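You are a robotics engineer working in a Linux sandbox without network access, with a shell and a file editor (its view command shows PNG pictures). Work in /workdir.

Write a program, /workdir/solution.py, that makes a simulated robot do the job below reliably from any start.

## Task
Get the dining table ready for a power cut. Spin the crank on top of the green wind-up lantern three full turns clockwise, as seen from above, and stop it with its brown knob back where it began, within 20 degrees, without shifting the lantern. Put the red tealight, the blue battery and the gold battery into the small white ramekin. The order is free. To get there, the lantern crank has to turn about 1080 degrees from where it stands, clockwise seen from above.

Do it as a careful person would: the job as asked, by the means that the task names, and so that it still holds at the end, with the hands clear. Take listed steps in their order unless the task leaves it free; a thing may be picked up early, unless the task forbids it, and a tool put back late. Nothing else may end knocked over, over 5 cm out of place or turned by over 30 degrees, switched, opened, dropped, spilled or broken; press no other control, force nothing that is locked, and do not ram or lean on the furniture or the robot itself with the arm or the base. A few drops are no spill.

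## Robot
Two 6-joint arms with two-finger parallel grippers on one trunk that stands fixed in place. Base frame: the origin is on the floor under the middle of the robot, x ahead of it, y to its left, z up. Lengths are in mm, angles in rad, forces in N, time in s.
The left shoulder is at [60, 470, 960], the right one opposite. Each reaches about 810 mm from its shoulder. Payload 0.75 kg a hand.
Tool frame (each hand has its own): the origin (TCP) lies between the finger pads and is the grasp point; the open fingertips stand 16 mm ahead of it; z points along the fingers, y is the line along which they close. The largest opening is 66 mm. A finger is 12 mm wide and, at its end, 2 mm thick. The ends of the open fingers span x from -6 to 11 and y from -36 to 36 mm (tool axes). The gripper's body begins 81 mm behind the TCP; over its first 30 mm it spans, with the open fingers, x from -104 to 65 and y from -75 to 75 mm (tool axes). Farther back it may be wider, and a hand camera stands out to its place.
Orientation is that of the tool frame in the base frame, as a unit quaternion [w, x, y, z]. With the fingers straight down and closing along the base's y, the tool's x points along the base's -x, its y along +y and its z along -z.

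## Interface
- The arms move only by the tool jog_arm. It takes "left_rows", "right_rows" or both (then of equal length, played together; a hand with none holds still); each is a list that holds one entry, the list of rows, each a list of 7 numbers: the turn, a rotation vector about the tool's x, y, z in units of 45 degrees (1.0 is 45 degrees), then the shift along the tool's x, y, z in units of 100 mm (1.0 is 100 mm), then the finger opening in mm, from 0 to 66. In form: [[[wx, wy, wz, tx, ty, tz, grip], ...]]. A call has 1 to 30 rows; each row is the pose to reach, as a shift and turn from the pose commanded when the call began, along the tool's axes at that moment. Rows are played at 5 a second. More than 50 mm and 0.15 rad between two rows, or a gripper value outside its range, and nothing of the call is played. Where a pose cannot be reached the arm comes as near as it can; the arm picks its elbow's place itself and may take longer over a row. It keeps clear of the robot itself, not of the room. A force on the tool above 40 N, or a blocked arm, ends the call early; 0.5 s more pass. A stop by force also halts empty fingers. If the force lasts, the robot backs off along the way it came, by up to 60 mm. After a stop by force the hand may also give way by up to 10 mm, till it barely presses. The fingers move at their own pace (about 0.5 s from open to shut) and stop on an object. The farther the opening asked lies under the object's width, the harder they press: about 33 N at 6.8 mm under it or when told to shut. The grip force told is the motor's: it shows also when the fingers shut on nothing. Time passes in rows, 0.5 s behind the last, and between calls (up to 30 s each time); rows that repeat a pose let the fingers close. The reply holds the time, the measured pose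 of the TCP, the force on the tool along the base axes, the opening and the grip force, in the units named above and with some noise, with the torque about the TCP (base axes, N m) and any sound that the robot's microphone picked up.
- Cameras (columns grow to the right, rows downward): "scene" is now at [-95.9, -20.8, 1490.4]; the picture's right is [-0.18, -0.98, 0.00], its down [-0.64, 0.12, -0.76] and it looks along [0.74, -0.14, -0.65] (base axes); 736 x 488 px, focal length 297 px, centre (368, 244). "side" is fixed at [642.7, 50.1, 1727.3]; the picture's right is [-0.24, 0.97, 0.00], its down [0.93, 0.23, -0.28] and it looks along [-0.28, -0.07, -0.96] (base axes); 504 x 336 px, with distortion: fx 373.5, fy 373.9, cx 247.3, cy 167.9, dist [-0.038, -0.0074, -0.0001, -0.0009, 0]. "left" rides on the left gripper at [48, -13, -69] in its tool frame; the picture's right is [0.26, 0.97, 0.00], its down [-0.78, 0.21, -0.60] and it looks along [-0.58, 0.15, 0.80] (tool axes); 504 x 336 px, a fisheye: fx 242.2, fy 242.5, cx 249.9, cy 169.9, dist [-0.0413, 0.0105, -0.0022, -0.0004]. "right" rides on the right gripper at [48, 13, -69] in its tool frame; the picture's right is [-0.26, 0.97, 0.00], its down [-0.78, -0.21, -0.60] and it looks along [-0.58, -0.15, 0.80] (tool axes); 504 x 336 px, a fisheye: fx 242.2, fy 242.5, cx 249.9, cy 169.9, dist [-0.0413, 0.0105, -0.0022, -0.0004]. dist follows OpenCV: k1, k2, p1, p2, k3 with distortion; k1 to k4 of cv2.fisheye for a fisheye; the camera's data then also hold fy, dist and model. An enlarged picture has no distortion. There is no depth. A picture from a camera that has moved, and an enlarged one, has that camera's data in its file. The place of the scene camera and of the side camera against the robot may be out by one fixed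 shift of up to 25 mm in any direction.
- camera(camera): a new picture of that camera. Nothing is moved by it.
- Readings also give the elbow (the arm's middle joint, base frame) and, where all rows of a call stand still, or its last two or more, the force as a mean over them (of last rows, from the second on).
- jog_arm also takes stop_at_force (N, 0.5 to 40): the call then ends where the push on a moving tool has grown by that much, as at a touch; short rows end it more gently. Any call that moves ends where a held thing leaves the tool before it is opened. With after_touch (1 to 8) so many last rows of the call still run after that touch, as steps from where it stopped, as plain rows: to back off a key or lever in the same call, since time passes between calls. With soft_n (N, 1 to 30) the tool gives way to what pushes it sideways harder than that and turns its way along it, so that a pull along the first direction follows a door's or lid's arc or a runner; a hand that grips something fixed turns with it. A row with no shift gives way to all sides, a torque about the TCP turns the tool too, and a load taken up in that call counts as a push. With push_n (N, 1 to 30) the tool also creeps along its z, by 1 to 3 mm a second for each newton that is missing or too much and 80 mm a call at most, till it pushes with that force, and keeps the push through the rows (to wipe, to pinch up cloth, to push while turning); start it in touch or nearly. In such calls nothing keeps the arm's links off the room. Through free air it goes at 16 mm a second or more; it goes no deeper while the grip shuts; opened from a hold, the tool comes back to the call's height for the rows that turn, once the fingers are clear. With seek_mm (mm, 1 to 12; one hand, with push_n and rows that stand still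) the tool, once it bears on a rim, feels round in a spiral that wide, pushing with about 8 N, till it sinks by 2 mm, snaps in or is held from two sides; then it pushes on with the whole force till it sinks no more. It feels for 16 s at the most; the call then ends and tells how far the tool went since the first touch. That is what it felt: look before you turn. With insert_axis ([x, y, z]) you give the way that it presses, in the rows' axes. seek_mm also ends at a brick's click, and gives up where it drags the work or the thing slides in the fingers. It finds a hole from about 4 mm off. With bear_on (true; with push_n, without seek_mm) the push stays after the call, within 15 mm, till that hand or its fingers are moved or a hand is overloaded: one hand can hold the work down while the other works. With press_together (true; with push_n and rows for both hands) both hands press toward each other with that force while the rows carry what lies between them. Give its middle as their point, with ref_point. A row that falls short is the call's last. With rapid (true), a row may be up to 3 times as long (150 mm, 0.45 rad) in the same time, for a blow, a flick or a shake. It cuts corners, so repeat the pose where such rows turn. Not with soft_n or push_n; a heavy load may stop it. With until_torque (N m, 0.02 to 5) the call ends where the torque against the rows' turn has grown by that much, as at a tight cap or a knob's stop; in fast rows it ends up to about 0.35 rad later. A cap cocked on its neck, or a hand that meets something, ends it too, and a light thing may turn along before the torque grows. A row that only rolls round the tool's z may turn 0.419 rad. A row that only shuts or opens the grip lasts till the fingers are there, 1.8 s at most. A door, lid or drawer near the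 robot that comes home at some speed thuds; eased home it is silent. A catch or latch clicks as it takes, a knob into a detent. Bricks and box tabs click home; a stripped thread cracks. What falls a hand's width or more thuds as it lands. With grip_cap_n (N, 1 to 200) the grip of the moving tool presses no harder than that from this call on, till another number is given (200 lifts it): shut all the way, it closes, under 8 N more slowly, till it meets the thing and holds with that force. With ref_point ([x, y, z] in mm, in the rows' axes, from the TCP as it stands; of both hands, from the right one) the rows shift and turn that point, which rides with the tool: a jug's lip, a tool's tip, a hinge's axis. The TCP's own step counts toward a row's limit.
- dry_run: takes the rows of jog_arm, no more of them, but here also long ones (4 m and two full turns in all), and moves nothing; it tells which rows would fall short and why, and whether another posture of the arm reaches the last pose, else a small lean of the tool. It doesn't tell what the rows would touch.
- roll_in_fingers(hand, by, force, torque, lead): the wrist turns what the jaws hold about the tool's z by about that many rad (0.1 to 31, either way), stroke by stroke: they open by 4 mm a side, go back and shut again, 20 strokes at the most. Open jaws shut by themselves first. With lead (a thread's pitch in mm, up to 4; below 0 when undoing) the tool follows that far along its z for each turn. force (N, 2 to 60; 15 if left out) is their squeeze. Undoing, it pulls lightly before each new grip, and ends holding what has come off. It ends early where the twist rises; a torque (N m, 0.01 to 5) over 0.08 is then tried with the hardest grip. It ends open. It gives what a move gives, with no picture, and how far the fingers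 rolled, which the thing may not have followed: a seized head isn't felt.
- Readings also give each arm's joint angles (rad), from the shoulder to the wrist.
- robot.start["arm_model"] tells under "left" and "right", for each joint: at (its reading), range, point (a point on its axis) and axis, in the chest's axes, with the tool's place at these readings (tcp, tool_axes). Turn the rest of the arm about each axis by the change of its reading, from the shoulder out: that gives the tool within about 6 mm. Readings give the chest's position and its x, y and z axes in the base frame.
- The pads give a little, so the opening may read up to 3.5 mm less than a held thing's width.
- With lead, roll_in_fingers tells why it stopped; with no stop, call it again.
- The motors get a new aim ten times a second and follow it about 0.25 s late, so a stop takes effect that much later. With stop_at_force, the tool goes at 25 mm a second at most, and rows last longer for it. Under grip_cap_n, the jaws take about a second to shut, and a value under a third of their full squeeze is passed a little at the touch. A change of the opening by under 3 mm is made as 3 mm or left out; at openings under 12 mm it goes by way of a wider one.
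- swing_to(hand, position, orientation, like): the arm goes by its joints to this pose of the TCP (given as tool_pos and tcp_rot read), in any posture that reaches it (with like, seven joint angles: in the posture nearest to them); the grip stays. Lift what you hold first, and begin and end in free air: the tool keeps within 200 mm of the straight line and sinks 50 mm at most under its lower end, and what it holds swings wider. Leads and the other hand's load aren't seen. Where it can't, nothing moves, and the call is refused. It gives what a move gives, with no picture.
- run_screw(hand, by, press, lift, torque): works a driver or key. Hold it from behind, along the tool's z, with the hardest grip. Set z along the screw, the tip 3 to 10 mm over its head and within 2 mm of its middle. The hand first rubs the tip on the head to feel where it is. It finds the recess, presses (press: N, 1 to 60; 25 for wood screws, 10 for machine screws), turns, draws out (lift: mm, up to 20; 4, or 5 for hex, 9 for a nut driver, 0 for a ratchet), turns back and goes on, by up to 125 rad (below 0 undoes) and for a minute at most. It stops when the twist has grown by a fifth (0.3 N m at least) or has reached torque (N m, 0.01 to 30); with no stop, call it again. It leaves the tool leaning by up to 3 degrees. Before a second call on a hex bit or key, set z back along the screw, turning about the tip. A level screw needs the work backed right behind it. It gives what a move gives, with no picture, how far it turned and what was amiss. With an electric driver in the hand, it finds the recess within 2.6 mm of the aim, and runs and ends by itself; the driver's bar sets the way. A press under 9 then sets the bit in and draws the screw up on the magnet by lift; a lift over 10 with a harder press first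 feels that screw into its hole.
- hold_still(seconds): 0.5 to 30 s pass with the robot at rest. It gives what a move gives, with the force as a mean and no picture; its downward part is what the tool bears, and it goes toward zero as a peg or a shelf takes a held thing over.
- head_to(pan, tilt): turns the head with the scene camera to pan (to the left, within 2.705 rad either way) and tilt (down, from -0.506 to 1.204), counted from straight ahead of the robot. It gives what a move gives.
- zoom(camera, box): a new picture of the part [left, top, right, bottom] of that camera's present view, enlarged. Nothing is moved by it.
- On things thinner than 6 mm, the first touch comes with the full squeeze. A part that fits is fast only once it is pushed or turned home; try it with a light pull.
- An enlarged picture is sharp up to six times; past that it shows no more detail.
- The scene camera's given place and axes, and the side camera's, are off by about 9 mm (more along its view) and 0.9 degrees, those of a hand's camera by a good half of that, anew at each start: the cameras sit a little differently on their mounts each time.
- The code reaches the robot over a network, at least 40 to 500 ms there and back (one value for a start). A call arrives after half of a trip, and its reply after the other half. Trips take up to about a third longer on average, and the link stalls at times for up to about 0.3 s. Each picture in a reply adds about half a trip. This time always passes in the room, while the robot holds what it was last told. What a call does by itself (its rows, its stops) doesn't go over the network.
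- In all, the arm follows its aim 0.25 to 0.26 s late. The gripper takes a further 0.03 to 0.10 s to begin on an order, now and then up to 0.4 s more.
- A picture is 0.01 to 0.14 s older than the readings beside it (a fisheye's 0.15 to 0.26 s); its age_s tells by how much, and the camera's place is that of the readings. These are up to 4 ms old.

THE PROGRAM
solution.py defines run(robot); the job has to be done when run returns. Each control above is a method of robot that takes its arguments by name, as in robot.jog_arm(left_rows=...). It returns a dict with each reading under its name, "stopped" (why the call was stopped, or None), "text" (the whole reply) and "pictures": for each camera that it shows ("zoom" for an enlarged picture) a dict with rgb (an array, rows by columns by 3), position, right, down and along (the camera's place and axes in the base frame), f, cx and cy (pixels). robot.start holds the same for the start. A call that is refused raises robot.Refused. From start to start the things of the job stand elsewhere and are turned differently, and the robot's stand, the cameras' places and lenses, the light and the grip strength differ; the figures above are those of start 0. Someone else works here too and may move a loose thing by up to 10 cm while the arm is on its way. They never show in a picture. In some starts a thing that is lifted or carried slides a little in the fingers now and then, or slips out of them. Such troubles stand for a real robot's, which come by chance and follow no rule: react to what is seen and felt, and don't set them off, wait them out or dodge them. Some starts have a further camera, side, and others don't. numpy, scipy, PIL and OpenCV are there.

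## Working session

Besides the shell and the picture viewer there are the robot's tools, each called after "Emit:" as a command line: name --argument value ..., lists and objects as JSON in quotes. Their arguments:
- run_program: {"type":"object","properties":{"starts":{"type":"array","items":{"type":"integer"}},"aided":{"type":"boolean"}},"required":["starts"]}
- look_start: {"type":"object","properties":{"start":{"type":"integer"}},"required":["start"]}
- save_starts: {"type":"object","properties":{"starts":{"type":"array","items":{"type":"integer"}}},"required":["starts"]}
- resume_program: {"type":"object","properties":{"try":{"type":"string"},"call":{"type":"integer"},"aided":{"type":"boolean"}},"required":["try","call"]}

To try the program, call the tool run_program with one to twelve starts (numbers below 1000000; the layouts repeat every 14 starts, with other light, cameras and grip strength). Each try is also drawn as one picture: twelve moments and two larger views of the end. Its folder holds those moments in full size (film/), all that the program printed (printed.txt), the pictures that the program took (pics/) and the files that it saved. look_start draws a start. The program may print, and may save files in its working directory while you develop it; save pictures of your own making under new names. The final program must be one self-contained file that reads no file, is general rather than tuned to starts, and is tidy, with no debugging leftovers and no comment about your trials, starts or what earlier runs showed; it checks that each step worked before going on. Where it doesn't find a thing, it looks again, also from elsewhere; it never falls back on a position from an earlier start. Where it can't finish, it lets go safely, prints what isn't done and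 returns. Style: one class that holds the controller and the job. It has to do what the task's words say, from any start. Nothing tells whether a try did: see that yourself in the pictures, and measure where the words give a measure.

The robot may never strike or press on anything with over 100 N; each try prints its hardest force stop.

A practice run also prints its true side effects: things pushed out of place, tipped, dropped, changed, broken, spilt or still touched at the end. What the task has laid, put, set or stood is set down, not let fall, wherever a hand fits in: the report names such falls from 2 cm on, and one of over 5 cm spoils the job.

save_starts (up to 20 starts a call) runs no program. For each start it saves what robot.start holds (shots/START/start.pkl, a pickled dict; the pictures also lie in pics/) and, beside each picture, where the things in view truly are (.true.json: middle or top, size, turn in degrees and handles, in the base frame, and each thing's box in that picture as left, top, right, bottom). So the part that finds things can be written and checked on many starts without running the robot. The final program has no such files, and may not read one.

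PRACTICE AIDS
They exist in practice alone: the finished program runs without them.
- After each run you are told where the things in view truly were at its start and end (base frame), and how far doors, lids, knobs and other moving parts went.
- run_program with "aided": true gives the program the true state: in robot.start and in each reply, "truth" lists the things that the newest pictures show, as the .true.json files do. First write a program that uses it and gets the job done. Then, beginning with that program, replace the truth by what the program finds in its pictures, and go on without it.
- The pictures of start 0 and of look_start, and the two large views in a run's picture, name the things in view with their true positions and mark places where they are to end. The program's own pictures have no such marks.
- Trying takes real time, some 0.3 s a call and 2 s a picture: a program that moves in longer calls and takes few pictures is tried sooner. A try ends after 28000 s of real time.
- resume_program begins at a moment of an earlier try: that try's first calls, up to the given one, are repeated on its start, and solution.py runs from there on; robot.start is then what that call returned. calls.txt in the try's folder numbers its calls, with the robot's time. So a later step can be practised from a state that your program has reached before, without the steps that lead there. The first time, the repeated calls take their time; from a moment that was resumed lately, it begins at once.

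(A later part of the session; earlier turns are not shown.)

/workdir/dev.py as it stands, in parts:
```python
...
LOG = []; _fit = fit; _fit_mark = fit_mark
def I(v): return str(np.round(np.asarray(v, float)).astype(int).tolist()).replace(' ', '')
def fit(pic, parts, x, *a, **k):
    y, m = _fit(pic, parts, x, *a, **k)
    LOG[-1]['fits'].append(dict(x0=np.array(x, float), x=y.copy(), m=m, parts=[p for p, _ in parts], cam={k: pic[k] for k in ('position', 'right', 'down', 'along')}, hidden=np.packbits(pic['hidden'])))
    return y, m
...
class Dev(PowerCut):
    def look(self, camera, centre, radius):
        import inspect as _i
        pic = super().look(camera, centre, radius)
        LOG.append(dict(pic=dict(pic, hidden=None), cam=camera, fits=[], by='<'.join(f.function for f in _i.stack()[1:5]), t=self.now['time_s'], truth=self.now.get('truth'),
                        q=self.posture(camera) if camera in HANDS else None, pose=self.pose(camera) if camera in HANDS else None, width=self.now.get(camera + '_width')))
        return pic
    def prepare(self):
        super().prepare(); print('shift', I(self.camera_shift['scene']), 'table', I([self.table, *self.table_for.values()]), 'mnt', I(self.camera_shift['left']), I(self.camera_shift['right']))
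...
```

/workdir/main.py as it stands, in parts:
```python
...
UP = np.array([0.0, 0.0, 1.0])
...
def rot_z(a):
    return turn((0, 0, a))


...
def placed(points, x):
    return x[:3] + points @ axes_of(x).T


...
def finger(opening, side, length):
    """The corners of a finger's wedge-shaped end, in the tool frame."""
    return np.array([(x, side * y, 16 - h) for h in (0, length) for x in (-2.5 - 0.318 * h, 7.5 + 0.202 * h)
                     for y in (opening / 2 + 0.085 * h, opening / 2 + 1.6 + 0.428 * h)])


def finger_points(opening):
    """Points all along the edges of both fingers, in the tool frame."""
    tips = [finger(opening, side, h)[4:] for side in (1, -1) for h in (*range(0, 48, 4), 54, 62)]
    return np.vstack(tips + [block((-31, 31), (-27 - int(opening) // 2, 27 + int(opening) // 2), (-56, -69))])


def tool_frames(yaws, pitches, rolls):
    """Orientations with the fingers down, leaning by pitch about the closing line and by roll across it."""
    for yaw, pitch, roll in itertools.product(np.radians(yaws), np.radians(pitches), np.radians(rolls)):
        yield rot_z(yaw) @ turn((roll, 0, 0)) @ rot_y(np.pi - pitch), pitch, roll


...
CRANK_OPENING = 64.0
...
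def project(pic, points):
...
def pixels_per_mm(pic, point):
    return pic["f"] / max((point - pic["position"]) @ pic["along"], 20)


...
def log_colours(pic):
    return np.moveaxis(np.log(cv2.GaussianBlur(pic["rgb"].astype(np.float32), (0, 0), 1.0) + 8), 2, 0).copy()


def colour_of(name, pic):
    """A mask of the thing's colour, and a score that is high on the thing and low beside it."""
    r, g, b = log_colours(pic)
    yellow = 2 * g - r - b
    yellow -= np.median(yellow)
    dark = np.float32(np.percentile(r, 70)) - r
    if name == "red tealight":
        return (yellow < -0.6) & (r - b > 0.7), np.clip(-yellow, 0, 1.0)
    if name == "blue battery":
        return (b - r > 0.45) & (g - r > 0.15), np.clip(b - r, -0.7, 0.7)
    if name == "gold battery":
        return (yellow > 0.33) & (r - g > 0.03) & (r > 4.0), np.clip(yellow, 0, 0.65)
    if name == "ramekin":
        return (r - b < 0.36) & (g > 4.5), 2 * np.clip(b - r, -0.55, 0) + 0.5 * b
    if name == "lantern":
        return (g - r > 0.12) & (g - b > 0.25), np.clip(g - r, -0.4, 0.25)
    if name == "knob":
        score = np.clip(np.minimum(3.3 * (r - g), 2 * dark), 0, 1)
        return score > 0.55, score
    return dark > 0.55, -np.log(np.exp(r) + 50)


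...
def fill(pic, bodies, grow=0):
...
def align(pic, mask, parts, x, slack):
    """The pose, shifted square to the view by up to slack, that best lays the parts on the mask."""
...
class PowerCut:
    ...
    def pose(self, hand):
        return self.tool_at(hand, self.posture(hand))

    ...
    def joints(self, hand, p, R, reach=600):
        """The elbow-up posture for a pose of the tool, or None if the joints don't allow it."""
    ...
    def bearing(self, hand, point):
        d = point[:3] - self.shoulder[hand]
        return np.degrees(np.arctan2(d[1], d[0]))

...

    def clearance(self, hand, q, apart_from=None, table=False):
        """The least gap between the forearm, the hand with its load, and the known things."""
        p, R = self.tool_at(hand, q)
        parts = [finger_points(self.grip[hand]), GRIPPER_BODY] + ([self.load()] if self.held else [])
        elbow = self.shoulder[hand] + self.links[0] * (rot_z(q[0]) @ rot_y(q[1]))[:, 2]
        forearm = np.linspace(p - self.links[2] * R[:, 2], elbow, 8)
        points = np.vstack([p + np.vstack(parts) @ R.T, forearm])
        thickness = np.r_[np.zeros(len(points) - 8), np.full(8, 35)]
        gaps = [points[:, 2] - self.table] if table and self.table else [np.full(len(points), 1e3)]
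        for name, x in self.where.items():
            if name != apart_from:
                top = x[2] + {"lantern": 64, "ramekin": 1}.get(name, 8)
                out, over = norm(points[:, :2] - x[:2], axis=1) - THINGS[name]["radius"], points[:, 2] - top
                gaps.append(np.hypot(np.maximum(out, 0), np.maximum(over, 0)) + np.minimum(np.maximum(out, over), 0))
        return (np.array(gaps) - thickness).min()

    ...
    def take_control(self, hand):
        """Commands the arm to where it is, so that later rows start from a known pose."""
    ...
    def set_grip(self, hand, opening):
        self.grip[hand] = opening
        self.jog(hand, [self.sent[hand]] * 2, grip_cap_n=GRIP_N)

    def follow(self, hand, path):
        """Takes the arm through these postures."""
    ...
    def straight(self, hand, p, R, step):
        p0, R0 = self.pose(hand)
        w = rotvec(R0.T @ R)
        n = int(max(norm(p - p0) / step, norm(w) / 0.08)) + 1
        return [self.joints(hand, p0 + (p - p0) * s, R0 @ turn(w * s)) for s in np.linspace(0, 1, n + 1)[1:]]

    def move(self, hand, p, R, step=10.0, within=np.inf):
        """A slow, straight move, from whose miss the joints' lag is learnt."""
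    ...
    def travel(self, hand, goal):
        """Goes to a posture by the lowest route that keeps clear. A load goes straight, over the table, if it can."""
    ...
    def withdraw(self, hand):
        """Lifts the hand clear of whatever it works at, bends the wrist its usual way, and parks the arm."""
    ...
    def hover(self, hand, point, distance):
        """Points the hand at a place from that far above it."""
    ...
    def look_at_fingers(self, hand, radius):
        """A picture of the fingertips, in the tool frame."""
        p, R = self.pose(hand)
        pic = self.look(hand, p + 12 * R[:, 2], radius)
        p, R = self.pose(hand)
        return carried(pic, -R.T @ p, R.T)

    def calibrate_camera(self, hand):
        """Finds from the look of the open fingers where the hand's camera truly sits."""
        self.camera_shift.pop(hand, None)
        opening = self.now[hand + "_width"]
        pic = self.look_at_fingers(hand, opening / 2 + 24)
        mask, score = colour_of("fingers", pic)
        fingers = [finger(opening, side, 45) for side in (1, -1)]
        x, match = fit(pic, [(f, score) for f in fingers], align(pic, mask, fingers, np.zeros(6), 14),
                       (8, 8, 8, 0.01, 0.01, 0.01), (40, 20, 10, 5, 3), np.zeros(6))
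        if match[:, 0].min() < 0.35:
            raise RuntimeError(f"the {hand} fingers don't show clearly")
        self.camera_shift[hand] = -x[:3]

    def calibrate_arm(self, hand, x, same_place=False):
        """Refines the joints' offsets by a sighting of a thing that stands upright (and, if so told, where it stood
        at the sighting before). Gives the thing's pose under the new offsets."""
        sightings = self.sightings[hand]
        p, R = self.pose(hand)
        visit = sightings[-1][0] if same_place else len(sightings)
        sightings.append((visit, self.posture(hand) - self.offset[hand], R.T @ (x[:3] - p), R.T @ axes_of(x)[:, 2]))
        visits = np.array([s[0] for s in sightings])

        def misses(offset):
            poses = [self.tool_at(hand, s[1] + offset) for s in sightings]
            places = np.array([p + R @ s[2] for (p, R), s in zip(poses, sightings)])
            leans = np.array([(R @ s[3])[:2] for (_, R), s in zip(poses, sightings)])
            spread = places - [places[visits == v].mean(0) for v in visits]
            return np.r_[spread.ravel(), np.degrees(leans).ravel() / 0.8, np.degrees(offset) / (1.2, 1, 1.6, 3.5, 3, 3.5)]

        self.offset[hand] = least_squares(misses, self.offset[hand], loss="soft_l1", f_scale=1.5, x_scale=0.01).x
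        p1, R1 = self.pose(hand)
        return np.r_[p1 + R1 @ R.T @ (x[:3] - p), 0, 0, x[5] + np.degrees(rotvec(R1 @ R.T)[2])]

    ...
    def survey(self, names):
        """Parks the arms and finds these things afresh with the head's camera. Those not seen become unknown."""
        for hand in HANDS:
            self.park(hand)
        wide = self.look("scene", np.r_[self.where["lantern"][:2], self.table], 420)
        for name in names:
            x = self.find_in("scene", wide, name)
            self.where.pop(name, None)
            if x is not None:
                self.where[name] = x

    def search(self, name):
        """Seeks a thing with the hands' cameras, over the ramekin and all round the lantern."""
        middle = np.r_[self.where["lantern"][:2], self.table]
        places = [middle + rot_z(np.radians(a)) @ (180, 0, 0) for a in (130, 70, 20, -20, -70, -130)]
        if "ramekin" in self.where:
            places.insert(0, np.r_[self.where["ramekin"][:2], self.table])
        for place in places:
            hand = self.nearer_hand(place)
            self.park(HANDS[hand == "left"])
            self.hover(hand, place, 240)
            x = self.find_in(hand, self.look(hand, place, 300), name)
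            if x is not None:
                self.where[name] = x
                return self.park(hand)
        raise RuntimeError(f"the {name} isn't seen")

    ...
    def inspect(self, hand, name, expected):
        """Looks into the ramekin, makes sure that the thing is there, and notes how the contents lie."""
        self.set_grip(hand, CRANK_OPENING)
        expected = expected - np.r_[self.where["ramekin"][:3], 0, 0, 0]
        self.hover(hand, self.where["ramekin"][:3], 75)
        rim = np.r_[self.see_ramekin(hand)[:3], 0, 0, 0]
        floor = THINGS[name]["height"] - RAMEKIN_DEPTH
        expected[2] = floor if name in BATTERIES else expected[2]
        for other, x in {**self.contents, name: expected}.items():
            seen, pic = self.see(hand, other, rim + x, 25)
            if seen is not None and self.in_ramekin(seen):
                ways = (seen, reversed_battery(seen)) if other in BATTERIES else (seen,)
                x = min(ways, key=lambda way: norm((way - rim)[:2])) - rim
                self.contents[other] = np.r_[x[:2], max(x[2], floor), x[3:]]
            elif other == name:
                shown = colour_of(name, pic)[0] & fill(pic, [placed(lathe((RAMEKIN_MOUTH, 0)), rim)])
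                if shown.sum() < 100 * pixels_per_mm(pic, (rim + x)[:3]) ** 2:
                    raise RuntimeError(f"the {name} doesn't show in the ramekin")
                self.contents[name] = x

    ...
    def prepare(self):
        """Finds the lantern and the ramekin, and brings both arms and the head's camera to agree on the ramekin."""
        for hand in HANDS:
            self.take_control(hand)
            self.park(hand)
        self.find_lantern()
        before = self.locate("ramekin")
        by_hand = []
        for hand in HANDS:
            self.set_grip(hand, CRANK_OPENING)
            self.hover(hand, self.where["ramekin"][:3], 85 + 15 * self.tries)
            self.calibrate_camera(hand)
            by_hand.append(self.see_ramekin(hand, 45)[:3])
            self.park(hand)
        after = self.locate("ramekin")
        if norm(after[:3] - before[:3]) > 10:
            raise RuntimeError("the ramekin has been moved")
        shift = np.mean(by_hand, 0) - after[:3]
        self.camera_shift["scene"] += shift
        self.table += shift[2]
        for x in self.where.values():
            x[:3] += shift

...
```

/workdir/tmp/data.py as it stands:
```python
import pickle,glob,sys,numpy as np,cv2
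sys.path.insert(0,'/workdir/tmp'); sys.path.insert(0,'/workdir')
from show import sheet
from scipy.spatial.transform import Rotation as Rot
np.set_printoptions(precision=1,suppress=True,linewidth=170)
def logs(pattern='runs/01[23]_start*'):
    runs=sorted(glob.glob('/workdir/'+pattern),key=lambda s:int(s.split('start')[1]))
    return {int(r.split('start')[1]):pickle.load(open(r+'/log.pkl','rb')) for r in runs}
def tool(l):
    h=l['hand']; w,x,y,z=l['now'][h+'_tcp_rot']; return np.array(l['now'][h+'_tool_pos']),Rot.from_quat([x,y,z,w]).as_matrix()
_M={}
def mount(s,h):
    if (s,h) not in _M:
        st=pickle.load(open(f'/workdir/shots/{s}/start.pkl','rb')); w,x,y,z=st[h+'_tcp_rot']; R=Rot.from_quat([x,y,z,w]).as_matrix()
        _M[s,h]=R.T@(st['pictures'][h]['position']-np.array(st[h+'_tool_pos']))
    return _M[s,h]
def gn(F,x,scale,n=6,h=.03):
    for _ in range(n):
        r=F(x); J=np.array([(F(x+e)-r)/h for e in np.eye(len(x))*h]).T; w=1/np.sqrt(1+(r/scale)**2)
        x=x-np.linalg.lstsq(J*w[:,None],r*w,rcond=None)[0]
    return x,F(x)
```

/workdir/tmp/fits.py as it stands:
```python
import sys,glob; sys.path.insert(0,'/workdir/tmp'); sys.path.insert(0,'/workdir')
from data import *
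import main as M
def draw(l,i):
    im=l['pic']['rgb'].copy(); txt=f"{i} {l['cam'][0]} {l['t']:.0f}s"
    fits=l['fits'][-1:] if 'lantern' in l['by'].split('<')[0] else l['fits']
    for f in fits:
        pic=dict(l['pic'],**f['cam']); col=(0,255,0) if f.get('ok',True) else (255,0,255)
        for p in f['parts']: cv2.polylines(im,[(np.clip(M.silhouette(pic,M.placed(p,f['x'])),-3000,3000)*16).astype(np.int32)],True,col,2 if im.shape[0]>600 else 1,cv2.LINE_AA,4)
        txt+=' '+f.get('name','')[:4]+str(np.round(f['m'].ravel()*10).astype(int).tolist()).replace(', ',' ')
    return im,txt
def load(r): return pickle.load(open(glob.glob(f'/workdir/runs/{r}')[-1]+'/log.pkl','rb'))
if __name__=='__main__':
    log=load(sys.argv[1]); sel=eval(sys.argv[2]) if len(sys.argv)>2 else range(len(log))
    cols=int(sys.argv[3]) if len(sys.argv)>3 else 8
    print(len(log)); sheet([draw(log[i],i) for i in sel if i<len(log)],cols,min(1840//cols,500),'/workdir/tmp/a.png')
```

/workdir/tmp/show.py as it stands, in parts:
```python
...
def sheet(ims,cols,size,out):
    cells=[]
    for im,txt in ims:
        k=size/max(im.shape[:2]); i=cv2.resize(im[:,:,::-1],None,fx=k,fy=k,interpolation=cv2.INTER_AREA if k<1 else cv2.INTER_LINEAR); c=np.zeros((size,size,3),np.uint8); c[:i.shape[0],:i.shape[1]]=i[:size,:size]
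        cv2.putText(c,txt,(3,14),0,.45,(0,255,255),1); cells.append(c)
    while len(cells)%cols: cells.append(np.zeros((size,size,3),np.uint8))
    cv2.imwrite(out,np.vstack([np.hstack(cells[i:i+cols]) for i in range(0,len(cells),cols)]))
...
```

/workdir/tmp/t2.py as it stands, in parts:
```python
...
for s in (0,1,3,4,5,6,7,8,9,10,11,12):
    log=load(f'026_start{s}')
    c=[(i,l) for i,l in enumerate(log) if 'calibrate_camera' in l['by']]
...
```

View /workdir/tmp/a.png

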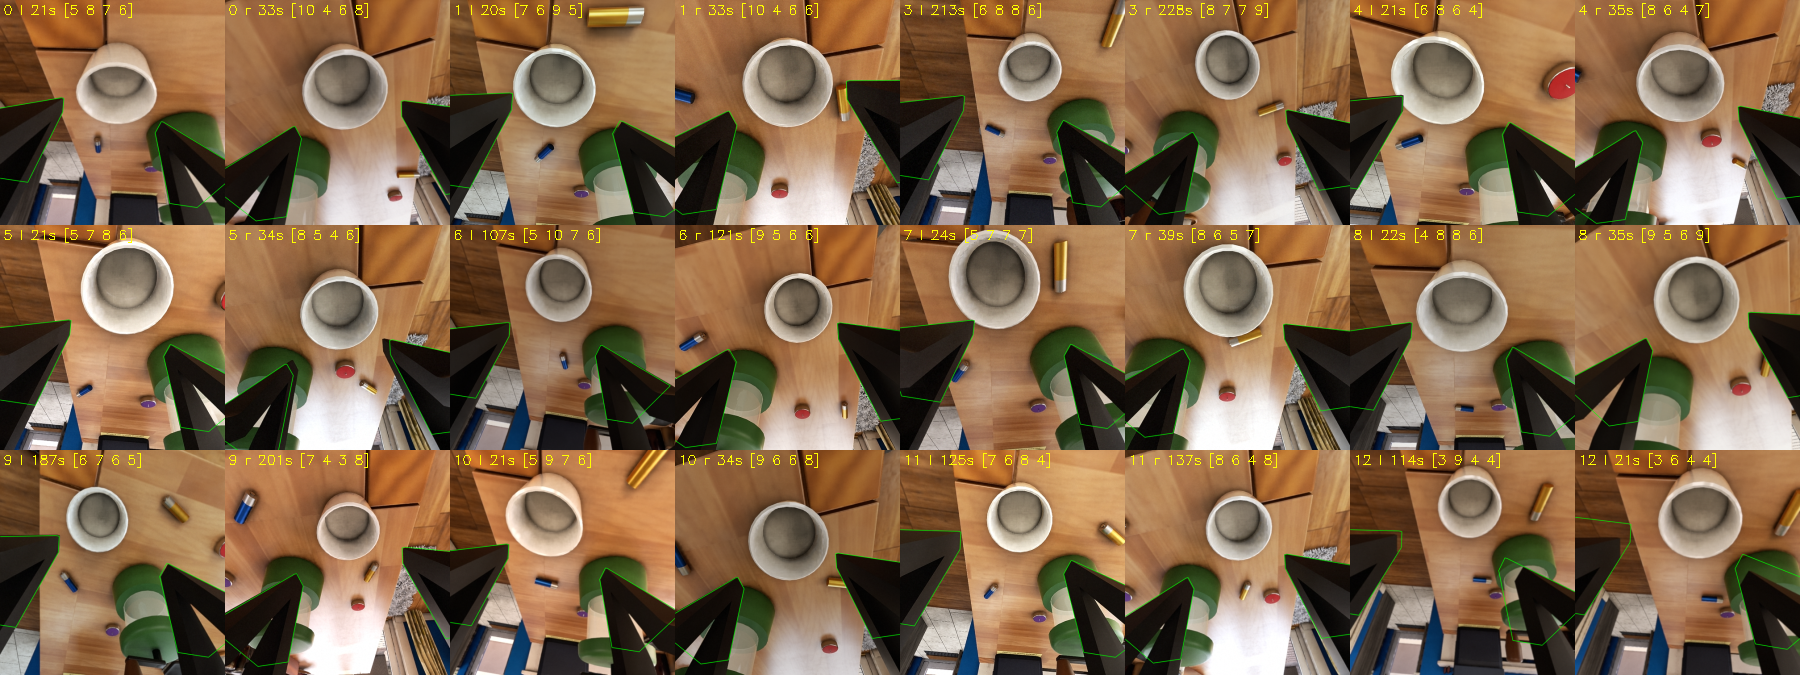

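```bash
cd /workdir && cat > tmp/ls.py <<'E'
from fits import *
log=load(sys.argv[1]); o=[]
for i,l in enumerate(log):
    b=l['by'].split('<'); 
    if l['cam']!='scene' or len(sys.argv)>2: o.append(f"{i}{l['cam'][0]}:"+','.join(f.get('name','L')[:3]+('' if f.get('ok',True) else '!') for f in l['fits'][-2:]))
print(' '.join(o))
E
cd tmp; python3 ls.py 026_start3; python3 ls.py 026_start10 | cut -c1-1500;  python3 ls.py 026_start11;  python3 ls.py 026_start0
```

```text
8l:L 9l:ram 10r:L 19l:L 20l:ram 21r:L 30l:L 31l:ram 32r:L 41l:L 42l:ram 43r:L 53l:L 54l:ram 55r:L 56r:ram 71r:blu 72r:blu! 73r:blu! 80r:blu 81r:blu 82r:ram 83r:blu 84r:ram 85r:blu 91r: 92r:gol 93l:gol 94l:gol 99l:gol 100l:gol 101l:gol 107r: 108l: 109l:gol! 110l:gol!,gol! 111l: 112l: 113r: 114r: 115r: 120r: 121l: 122l:gol!,gol! 123l:gol!,gol! 124l:gol!,gol! 125l: 126l: 127r: 128r:gol! 129r: 130r: 131r:gol! 136r: 137l: 138l:gol!,gol! 139l:gol! 140l: 141l: 142r: 143r: 144r: 149l:red 150l:red 151l:ram 152l:red 153l:ram 154l:blu! 155l:red 157r:L,L 158r:L,L 159r:L,L 160r:L,L 161r:L,L 162r:L,L 163r:L,L 164r:L,L 165r:L,L 166r:L,L 167r:L,L
6l:L 7l:ram 8r:L 9r:ram 20l:gol 21l:gol! 22l:gol!,gol 23l:gol 24l:gol 25l:gol 26l:ram!,ram! 27l:ram!,ram! 33l:gol 34l:gol 35l:gol 36l:gol 37l:ram!,ram! 38l:ram!,ram! 44l:gol 45l:gol 46l:ram!,ram! 47l:ram!,ram! 53l:gol 54l:gol 55l:ram!,ram! 56l:ram!,ram! 63l:gol 64l:gol 65l:ram!,ram! 66l:ram!,ram! 72r:blu 73r:blu 79r:blu 80r:blu 87r:blu 88r:blu 95r:blu 96r:blu 103r:blu 104r:blu 105r:ram 106r:blu 107r:ram 108r:blu 109r:ram 110r:blu 115l:red 116l:red 117l:ram!,ram! 118l:ram!,ram 119l:ram 120l:red 121l:ram 122l:blu 123l:red! 128r: 129l: 130l: 131r: 132r: 133r: 134r: 135r:red!,red! 140r: 141l: 142l: 143r: 144r: 145r: 146r: 147r:red!,red! 151r: 152l: 153l: 154r: 155r: 156r: 157r: 158r:red!,red!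 162r: 163l: 164l: 165r: 166r: 167r: 168r: 169r:red!,red! 171r:L,L 172r:L,L 173r:L,L 174r:L,L 175r:L,L 176r:L,L 177r:L,L 178r:L,L 179r:L,L 180r:L,L 181r:L,L 190l:gol 191l:gol 192l:ram!,ram 193l:gol 202l:gol 203l:gol 204l:ram!,ram! 205l:ram!,ram! 214l:gol 215l:gol 216l:ram!,ram! 217l:ram!,ram! 226l:gol 227l:gol 228l:gol 229l:gol 230l:gol 231l:gol 232l:gol 233l:gol 242l:gol 243l:gol 244l:gol 245l:gol 246l:ram!,ram! 247l:ram!,ram!
6l:L 7l:ram 8r:L 15l:L 16l:ram 17r:L 24l:L 25l:ram 26r:L 34l:L 35l:ram 36r:L 37r:ram 48r:blu 49r:blu 55r:blu 56r:blu 57r:ram 58r:blu 59r:ram 60r:blu 65l:gol 66l:gol 71l:gol!,gol! 72l:gol 73l:gol! 74l:gol!,gol! 75l:gol 76l:gol!,gol! 81l:gol 82l:gol 83l:ram 84l:gol 85l:ram 86l:blu 87l:gol 91l:red 92l:red 93l:ram 94l:red 95l:ram 96l:blu! 97l:gol! 98l:red 100r:L,L 101r:L,L 102r:L,L 103r:L,L 104r:L,L 105r:L,L 106r:L,L 107r:L,L 108r:L,L 109r:L,L 110r:L,L 118r: 119l: 120l:gol! 121l:gol! 122l: 123l: 124r: 125r: 126r:gol! 127r: 128r:gol!,gol! 129r:gol!,gol! 130r:gol!,gol!
7l:L 8l:ram 9r:L 10r:ram 22l:gol 23l:gol! 24l:gol!,gol! 30l:gol 31l:gol 32l:ram 33l:gol! 34l:ram 35l:gol 40r:blu 41r:blu 42r:ram 43r:blu 44r:ram 45r:gol 46r:blu 50l:red 51l:red 52l:ram 53l:red 54l:ram 55l:gol! 56l:blu! 57l:red 59r:L,L 60r:L,L 61r:L,L 62r:L,L 63r:L,L 64r:L,L 65r:L,L 66r:L,L 67r:L,L 68r:L,L
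```

```bash
cd /workdir/tmp && cat > multi.py <<'E'
from fits import *
ims=[]
for a in sys.argv[2:]:
    r,sel=a.split(':'); log=load(r)
    for i in eval('['+sel+']'):
        im,t=draw(log[i],i); ims.append((im,r.split('start')[1]+':'+t))
c=int(sys.argv[1]); sheet(ims,c,min(1840//c,460),'/workdir/tmp/a.png')
E
python3 multi.py 7 026_start3:71,72,73,91,92,93,94,99,100,101 026_start10:21,22,26,117,118,123,135,226,227 026_start11:66,71,72,73,75,76 026_start0:22,23,24
```

```text
(no output)
```

View /workdir/tmp/a.png

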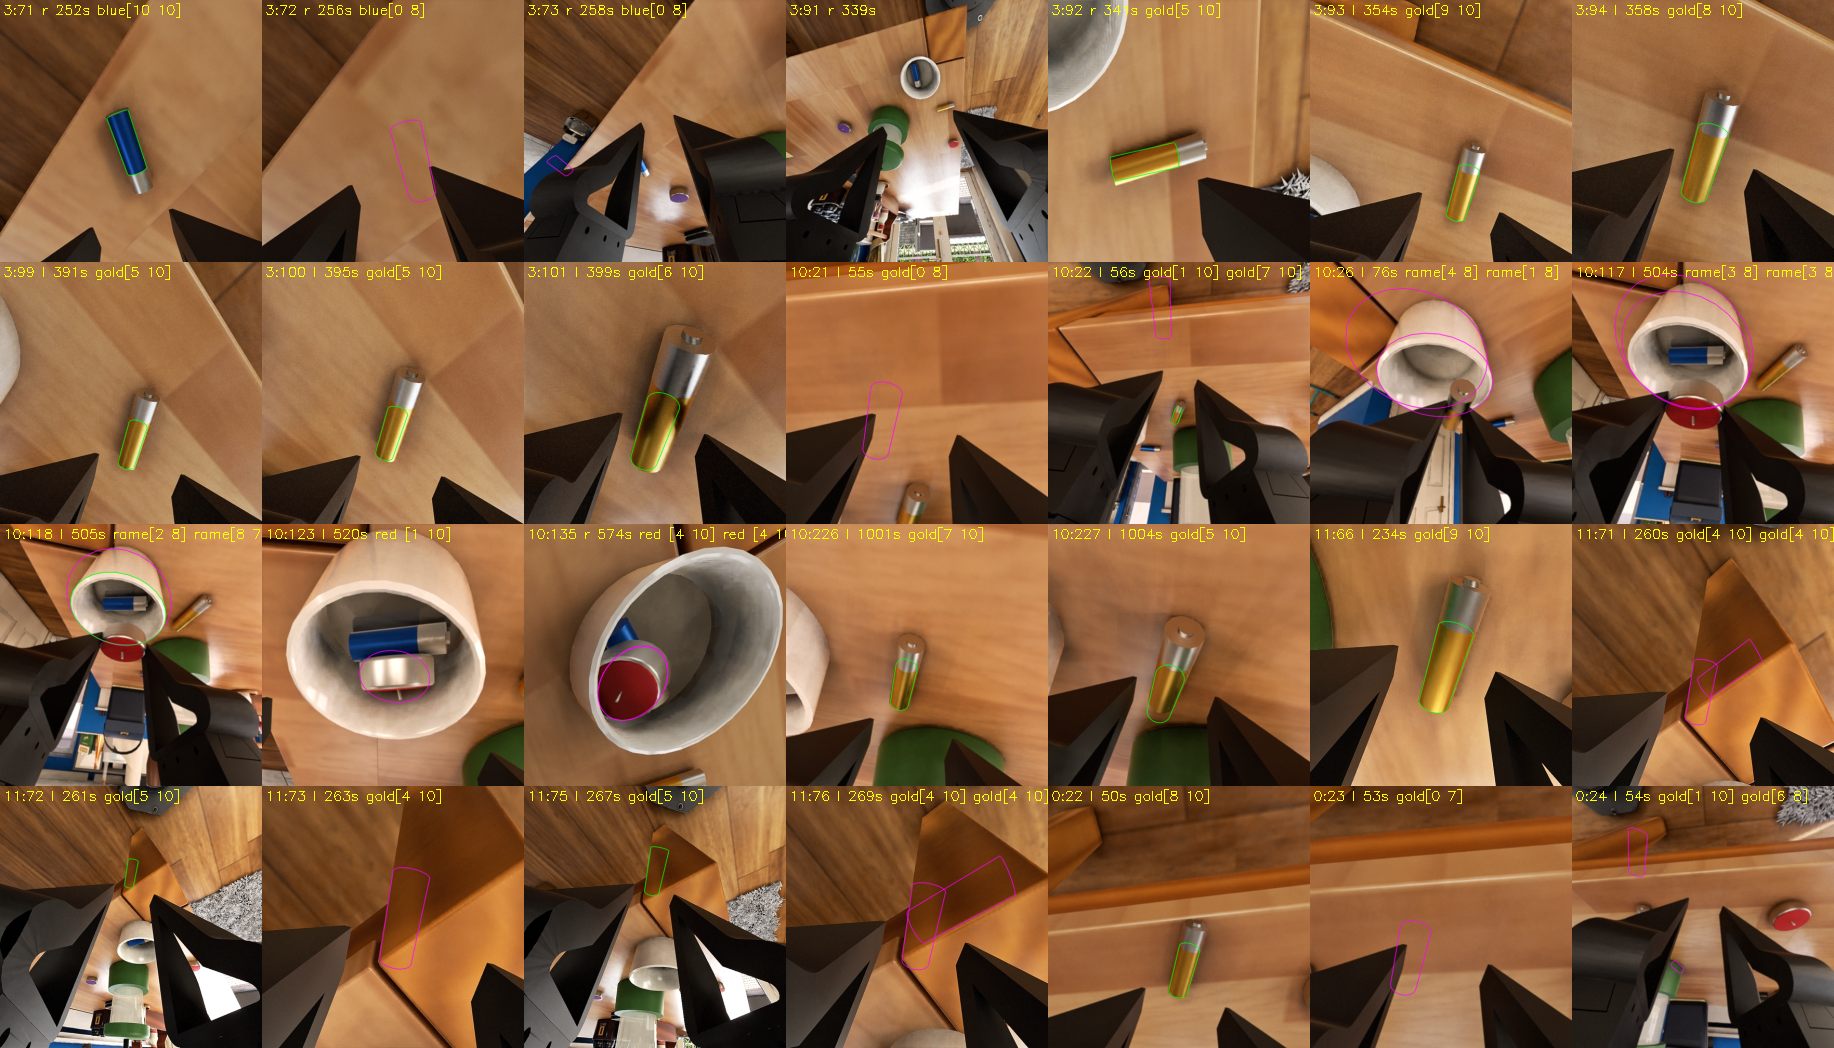

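```bash
cd /workdir/tmp && cat > t3.py <<'E'
from fits import *
rows=[]; ims=[]
for r in sorted(glob.glob('/workdir/runs/02[56]_start*')):
    s=r.split('start')[1]; log=pickle.load(open(r+'/log.pkl','rb')); n={}
    for i,l in enumerate(log):
        for f in l['fits']:
            if f.get('name')=='gold battery' and 'check_load' not in l['by']:
                pic=dict(l['pic'],**f['cam']); R,G,B=M.log_colours(pic); a=M.fill(pic,[M.placed(f['parts'][0],f['x'])])
                if a.sum()<50: continue
                kind=l['cam'][0]+('I' if 'inspect' in l['by'] else '')+('+' if f['m'][0,0]>.65 else '?' if f['ok'] else '-')
                n[kind]=n.get(kind,0)+1
                if n[kind]>2: continue
                y=2*G-R-B
                rows.append((kind,s,i,f['m'][0,0],np.median((R-G)[a]),np.median((G-B)[a]),np.median(R[a]),np.median(R-G),np.median(G-B),np.median(y[a])-np.median(y)))
for k in sorted(set(r[0] for r in rows)):
    v=np.array([r[3:] for r in rows if r[0]==k]); h=v[:,2]/(v[:,1]+v[:,2])
    print(k,len(v),'r-g',np.percentile(v[:,1],[0,50,100]).round(2).tolist(),'g-b',np.percentile(v[:,2],[0,50,100]).round(2).tolist(),'hue',np.percentile(h,[0,10,50,90,100]).round(2).tolist(),'bg',np.median(v[:,4:6],0).round(2).tolist())
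for r in rows:
    if r[0][-1]=='?' or r[0]=='s-' and r[5]/(r[4]+r[5])>.68: print(r[:3],np.round(r[3:],2).tolist())
E
python3 t3.py; python3 ls.py 026_start3 all | cut -c1-1300
```

```text
l+ 22 r-g [0.28, 0.35, 0.45] g-b [0.87, 1.09, 1.18] hue [0.72, 0.73, 0.76, 0.78, 0.79] bg [0.34, 0.42]
l- 9 r-g [0.24, 0.47, 0.68] g-b [0.33, 0.89, 1.19] hue [0.5, 0.54, 0.64, 0.65, 0.66] bg [0.43, 0.51]
l? 6 r-g [0.33, 0.37, 0.65] g-b [1.05, 1.08, 1.13] hue [0.64, 0.64, 0.75, 0.76, 0.76] bg [0.32, 0.39]
lI+ 10 r-g [0.33, 0.37, 0.39] g-b [1.13, 1.16, 1.24] hue [0.74, 0.75, 0.76, 0.77, 0.78] bg [0.3, 0.39]
lI- 8 r-g [0.07, 0.12, 1.52] g-b [0.05, 0.16, 0.48] hue [0.03, 0.03, 0.59, 0.66, 0.66] bg [0.32, 0.38]
r- 4 r-g [0.1, 0.41, 0.7] g-b [0.45, 0.94, 1.3] hue [0.64, 0.64, 0.71, 0.8, 0.82] bg [0.32, 0.37]
r? 1 r-g [0.38, 0.38, 0.38] g-b [1.15, 1.15, 1.15] hue [0.75, 0.75, 0.75, 0.75, 0.75] bg [0.29, 0.38]
rI+ 5 r-g [0.33, 0.38, 0.41] g-b [1.13, 1.15, 1.22] hue [0.75, 0.75, 0.75, 0.77, 0.77] bg [0.37, 0.4]
s+ 23 r-g [0.23, 0.3, 0.41] g-b [0.45, 1.02, 1.23] hue [0.53, 0.75, 0.76, 0.8, 0.81] bg [0.31, 0.4]
s- 20 r-g [0.38, 0.56, 0.72] g-b [0.75, 1.02, 1.27] hue [0.6, 0.61, 0.63, 0.67, 0.75] bg [0.5, 0.76]
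s? 4 r-g [0.35, 0.52, 0.69] g-b [1.1, 1.17, 1.23] hue [0.64, 0.64, 0.7, 0.76, 0.76] bg [0.39, 0.57]
('l?', '10', 33) [0.53, 0.36, 1.12, 5.08, 0.38, 0.46, 0.56]
('l?', '10', 227) [0.5, 0.38, 1.07, 4.93, 0.4, 0.47, 0.58]
('s?', '11', 4) [0.49, 0.69, 1.23, 4.53, 0.5, 0.74, 0.32]
('s?', '11', 41) [0.48, 0.69, 1.23, 4.55, 0.5, 0.74, 0.33]
('l?', '11', 72) [0.48, 0.63, 1.09, 4.74, 0.21, 0.2, 0.42]
('l?', '11', 75) [0.49, 0.65, 1.13, 4.63, 0.25, 0.24, 0.43]
('s-', '3', 4) [0.25, 0.38, 1.14, 4.98, 0.32, 0.4, 0.66]
('s-', '3', 4) [0.25, 0.38, 1.13, 4.98, 0.32, 0.4, 0.66]
('r?', '3', 92) [0.52, 0.38, 1.15, 5.09, 0.29, 0.38, 0.68]
('l?', '3', 99) [0.52, 0.33, 1.06, 4.98, 0.33, 0.39, 0.63]
('l?', '3', 100) [0.52, 0.33, 1.05, 5.03, 0.32, 0.39, 0.63]
('s?', '7', 4) [0.53, 0.35, 1.1, 5.09, 0.28, 0.39, 0.65]
('s?', '7', 13) [0.53, 0.35, 1.11, 5.09, 0.28, 0.39, 0.65]
0s:L,L 1s: 2s:ram 3s:blu 4s:gol!,gol! 5s:gol! 6s:gol!,gol! 7s:red 8l:L 9l:ram 10r:L 11s:L,L 12s: 13s:ram 14s:blu 15s:gol!,gol! 16s:gol! 17s:gol!,gol! 18s:red 19l:L 20l:ram 21r:L 22s:L,L 23s: 24s:ram 25s:blu 26s:gol!,gol! 27s:gol! 28s:gol!,gol! 29s:red 30l:L 31l:ram 32r:L 33s:L,L 34s: 35s:ram 36s:blu 37s:gol!,gol! 38s:gol!,gol! 39s:gol! 40s:red 41l:L 42l:ram 43r:L 44s:L,L 45s: 46s:ram 47s:blu 48s:gol!,gol! 49s:gol! 50s:gol! 51s:gol!,gol! 52s:red 53l:L 54l:ram 55r:L 56r:ram 57s: 58s:ram 59s:blu 60s:gol!,gol! 61s:gol! 62s:gol!,gol! 63s:red 64s: 65s:ram 66s:blu 67s:gol!,gol! 68s:gol!,gol! 69s:gol!,gol! 70s:red 71r:blu 72r:blu! 73r:blu! 74s: 75s:ram 76s:blu 77s:gol!,gol! 78s:gol!,gol! 79s:red 80r:blu 81r:blu 82r:ram 83r:blu 84r:ram 85r:blu 86s: 87s:ram 88s:gol!,gol! 89s:gol!,gol! 90s:red 91r: 92r:gol 93l:gol 94l:gol 95s: 96s:ram 97s:gol 98s:red 99l:gol 100l:gol 101l:gol 102s: 103s:ram 104s:gol!,gol! 105s:gol!,gol! 106s:red 107r: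 108l: 109l:gol! 110l:gol!,gol! 111l: 112l: 113r: 114r: 115r: 116s: 117s:ram 118s:gol!,gol! 119s:red 120r: 121l: 122l:gol!,gol! 123l:gol!,gol! 124l:gol!,gol! 125l: 126l: 127r: 128r:gol! 129r: 130r: 131r:gol! 132s: 133s:ram 134s:gol!,gol! 135s:red 136r: 137l: 138l:gol!,gol! 139l:gol! 140l: 141l: 142r: 143r: 144r: 145s: 146s:ram 147s:gol!,gol! 148s:red 149l:red 1
```

```bash
cd /workdir/tmp && cat > t4.py <<'E'
from fits import *
ims=[]
for s,i in ((3,4),(7,4),(3,99),(3,101),(10,227),(0,33),(11,72)):
    l=load(f'026_start{s}')[i]; f=l['fits'][-1 if s==11 else 0]; pic=dict(l['pic'],**f['cam']); R,G,B=M.log_colours(pic)
    u,v=M.project(pic,f['x'][:3])[0].astype(int); h=int(38*M.pixels_per_mm(pic,f['x'][:3])); cut=(slice(max(v-h,0),v+h),slice(max(u-h,0),u+h))
    g=lambda a,lo,hi:np.repeat((np.clip((a-lo)/(hi-lo),0,1)*255).astype(np.uint8)[cut][...,None],3,2)
    ims.append([(pic['rgb'][cut],f'{s}:{i}'),(g(2*G-R-B,0,1.0),'yellow 0..1'),(g(G-B-2*(R-G),-.5,.5),'hue'),(g(G,3,5.6),'G')])
sheet([c for row in zip(*ims) for c in row],7,260,'/workdir/tmp/a.png')
E
python3 t4.py
```

```text
(no output)
```

View /workdir/tmp/a.png

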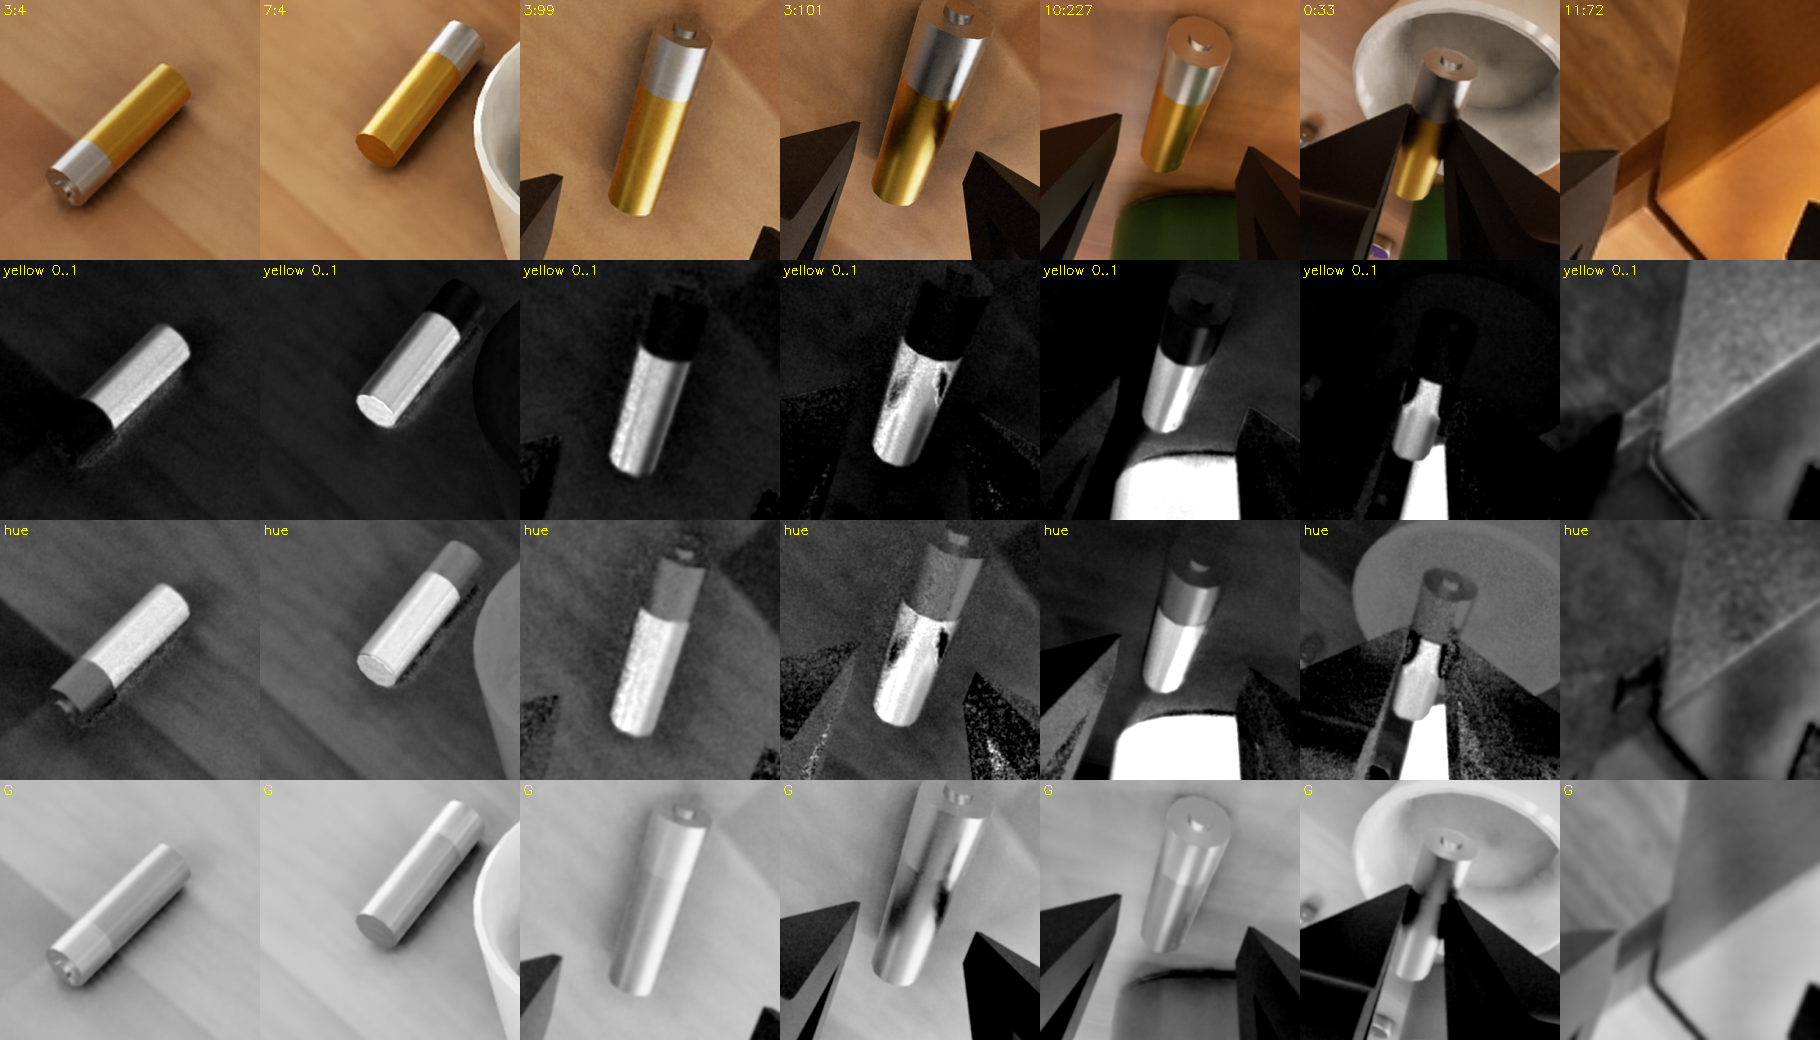

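```bash
cd /workdir && python3 - <<'E'
s=open('main.py').read()
old=s[s.index("    def calibrate_camera(self, hand):"):s.index("    def calibrate_arm(")]
new='''    def calibrate_camera(self, hand):
        """Finds from the look of the fingers where the hand's camera truly sits. The pictures from several places
        are merged by their brightest pixels, which leaves the dark fingers on a bright ground."""
        self.camera_shift.pop(hand, None)
        self.set_grip(hand, 44)
        side, pictures = 1 if hand == "left" else -1, []
        for angle in (95 + 9 * self.tries, 120 + 9 * self.tries):
            self.hover(hand, self.beside_lantern(side * angle, 200), 130)
            pictures.append(self.look_at_fingers(hand, 52))
        self.hover(hand, self.where["ramekin"][:3], 85)
        pictures.append(self.look_at_fingers(hand, 52))
        pic = dict(pictures[0], rgb=np.max([p["rgb"] for p in pictures], 0))
        mask, score = colour_of("fingers", pic)
        fingers = [finger(self.now[hand + "_width"], side, 45) for side in (1, -1)]
        x, match = fit(pic, [(f, score) for f in fingers], align(pic, mask, fingers, np.zeros(6), 14),
                       (8, 8, 8, 0.01, 0.01, 0.01), (40, 20, 10, 5, 3), np.zeros(6))
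        if match[:, 0].min() < 0.45:
            raise RuntimeError(f"the {hand} fingers don't show clearly")
        self.camera_shift[hand] = -x[:3]

'''
s=s.replace(old,new)
s=s.replace('''            self.set_grip(hand, CRANK_OPENING)
            self.hover(hand, self.where["ramekin"][:3], 85 + 15 * self.tries)
            self.calibrate_camera(hand)
''','''            self.calibrate_camera(hand)
''')
s=s.replace('''    def clearance(self, hand, q,''','''    def beside_lantern(self, angle, distance):
        """A place on the table, in that direction from the lantern."""
        return np.r_[self.where["lantern"][:2], self.table] + rot_z(np.radians(angle)) @ (distance, 0, 0)

    def clearance(self, hand, q,''')
s=s.replace('''        middle = np.r_[self.where["lantern"][:2], self.table]
        places = [middle + rot_z(np.radians(a)) @ (180, 0, 0) for a in (130, 70, 20, -20, -70, -130)]
''','''        places = [self.beside_lantern(angle, 180) for angle in (130, 70, 20, -20, -70, -130)]
''')
s=s.replace('''        wide = self.look("scene", np.r_[self.where["lantern"][:2], self.table], 420)''','''        wide = self.look("scene", self.beside_lantern(0, 0), 420)''')
s=s.replace('''        return (yellow > 0.33) & (r - g > 0.03) & (r > 4.0), np.clip(yellow, 0, 0.65)
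''','''        hue = np.where(r - g > 0.03, 3 * g - 2 * r - b, -1)
        return (hue > 0.1) & (r > 4.0), np.clip(hue, -0.15, 0.25)
''')
open('main.py','w').write(s)
d=open('dev.py').read()
d=d.replace("    LOG[-1]['fits'].append(","    if LOG[-1]['by'].startswith('look_at_fingers<calib'): LOG[-1]['pic']=dict(LOG[-1]['pic'],rgb=pic['rgb'])\n    LOG[-1]['fits'].append(")
open('dev.py','w').write(d)
E
cat > exp15.py <<'E'
class Exp(Dev):
    def run(self):
        self.tries = 0; self.prepare()
        for hand, ang, pitch, roll, deep in (('right', -110, 5, 0, 12), ('left', 110, 15, 15, 9)):
            P = self.beside_lantern(ang, 290 if hand == 'right' else 265); P[2] = self.table_for[hand]
            R = next(tool_frames([self.bearing(hand, P)], [pitch], [roll]))[0]
            self.set_grip(hand, 30); self.travel(hand, self.joints(hand, P - 60 * R[:, 2], R)); self.move(hand, P - 30 * R[:, 2], R, within=2)
            def low():
                p, Q = self.pose(hand); return (p[2] + (finger_points(self.now[hand + '_width']) @ Q[2]).min()) - P[2]
            o = []
            for d in range(6, -deep - 1, -3):
                p = P - 16 * R[:, 2] + d * UP; self.follow(hand, self.straight(hand, p, R, 3))
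                o.append(f"{d}:{(self.pose(hand)[0] - p)[2]:.1f},low{low():.1f},F{I(self.now[hand + '_contact_force'])}")
            print(hand, *o)
            try:
                for g in (22, 14, 30): self.set_grip(hand, g); print('grip', g, f"{(self.pose(hand)[0] - p)[2]:.1f} w{self.now[hand + '_width']}", I(self.now[hand + '_contact_force']), end='; ')
            except RuntimeError as e: print(e); self.take_control(hand)
            p = self.pose(hand)[0]; o = []
            for d in (0, 1.5, 3, 4.5):
                self.follow(hand, self.straight(hand, p + d * UP, R, 3)); o.append(f"{d}:{(self.pose(hand)[0] - p)[2]:.1f},F{I(self.now[hand + '_contact_force'])}")
            print('\nup', *o)
            self.withdraw(hand)
def run(robot):
    try: Exp(robot).run()
    finally: pickle.dump(LOG, open('log.pkl', 'wb'))
E
cat main.py dev.py exp15.py > solution.py; python3 -m py_compile solution.py
```

```text
(no output)
```

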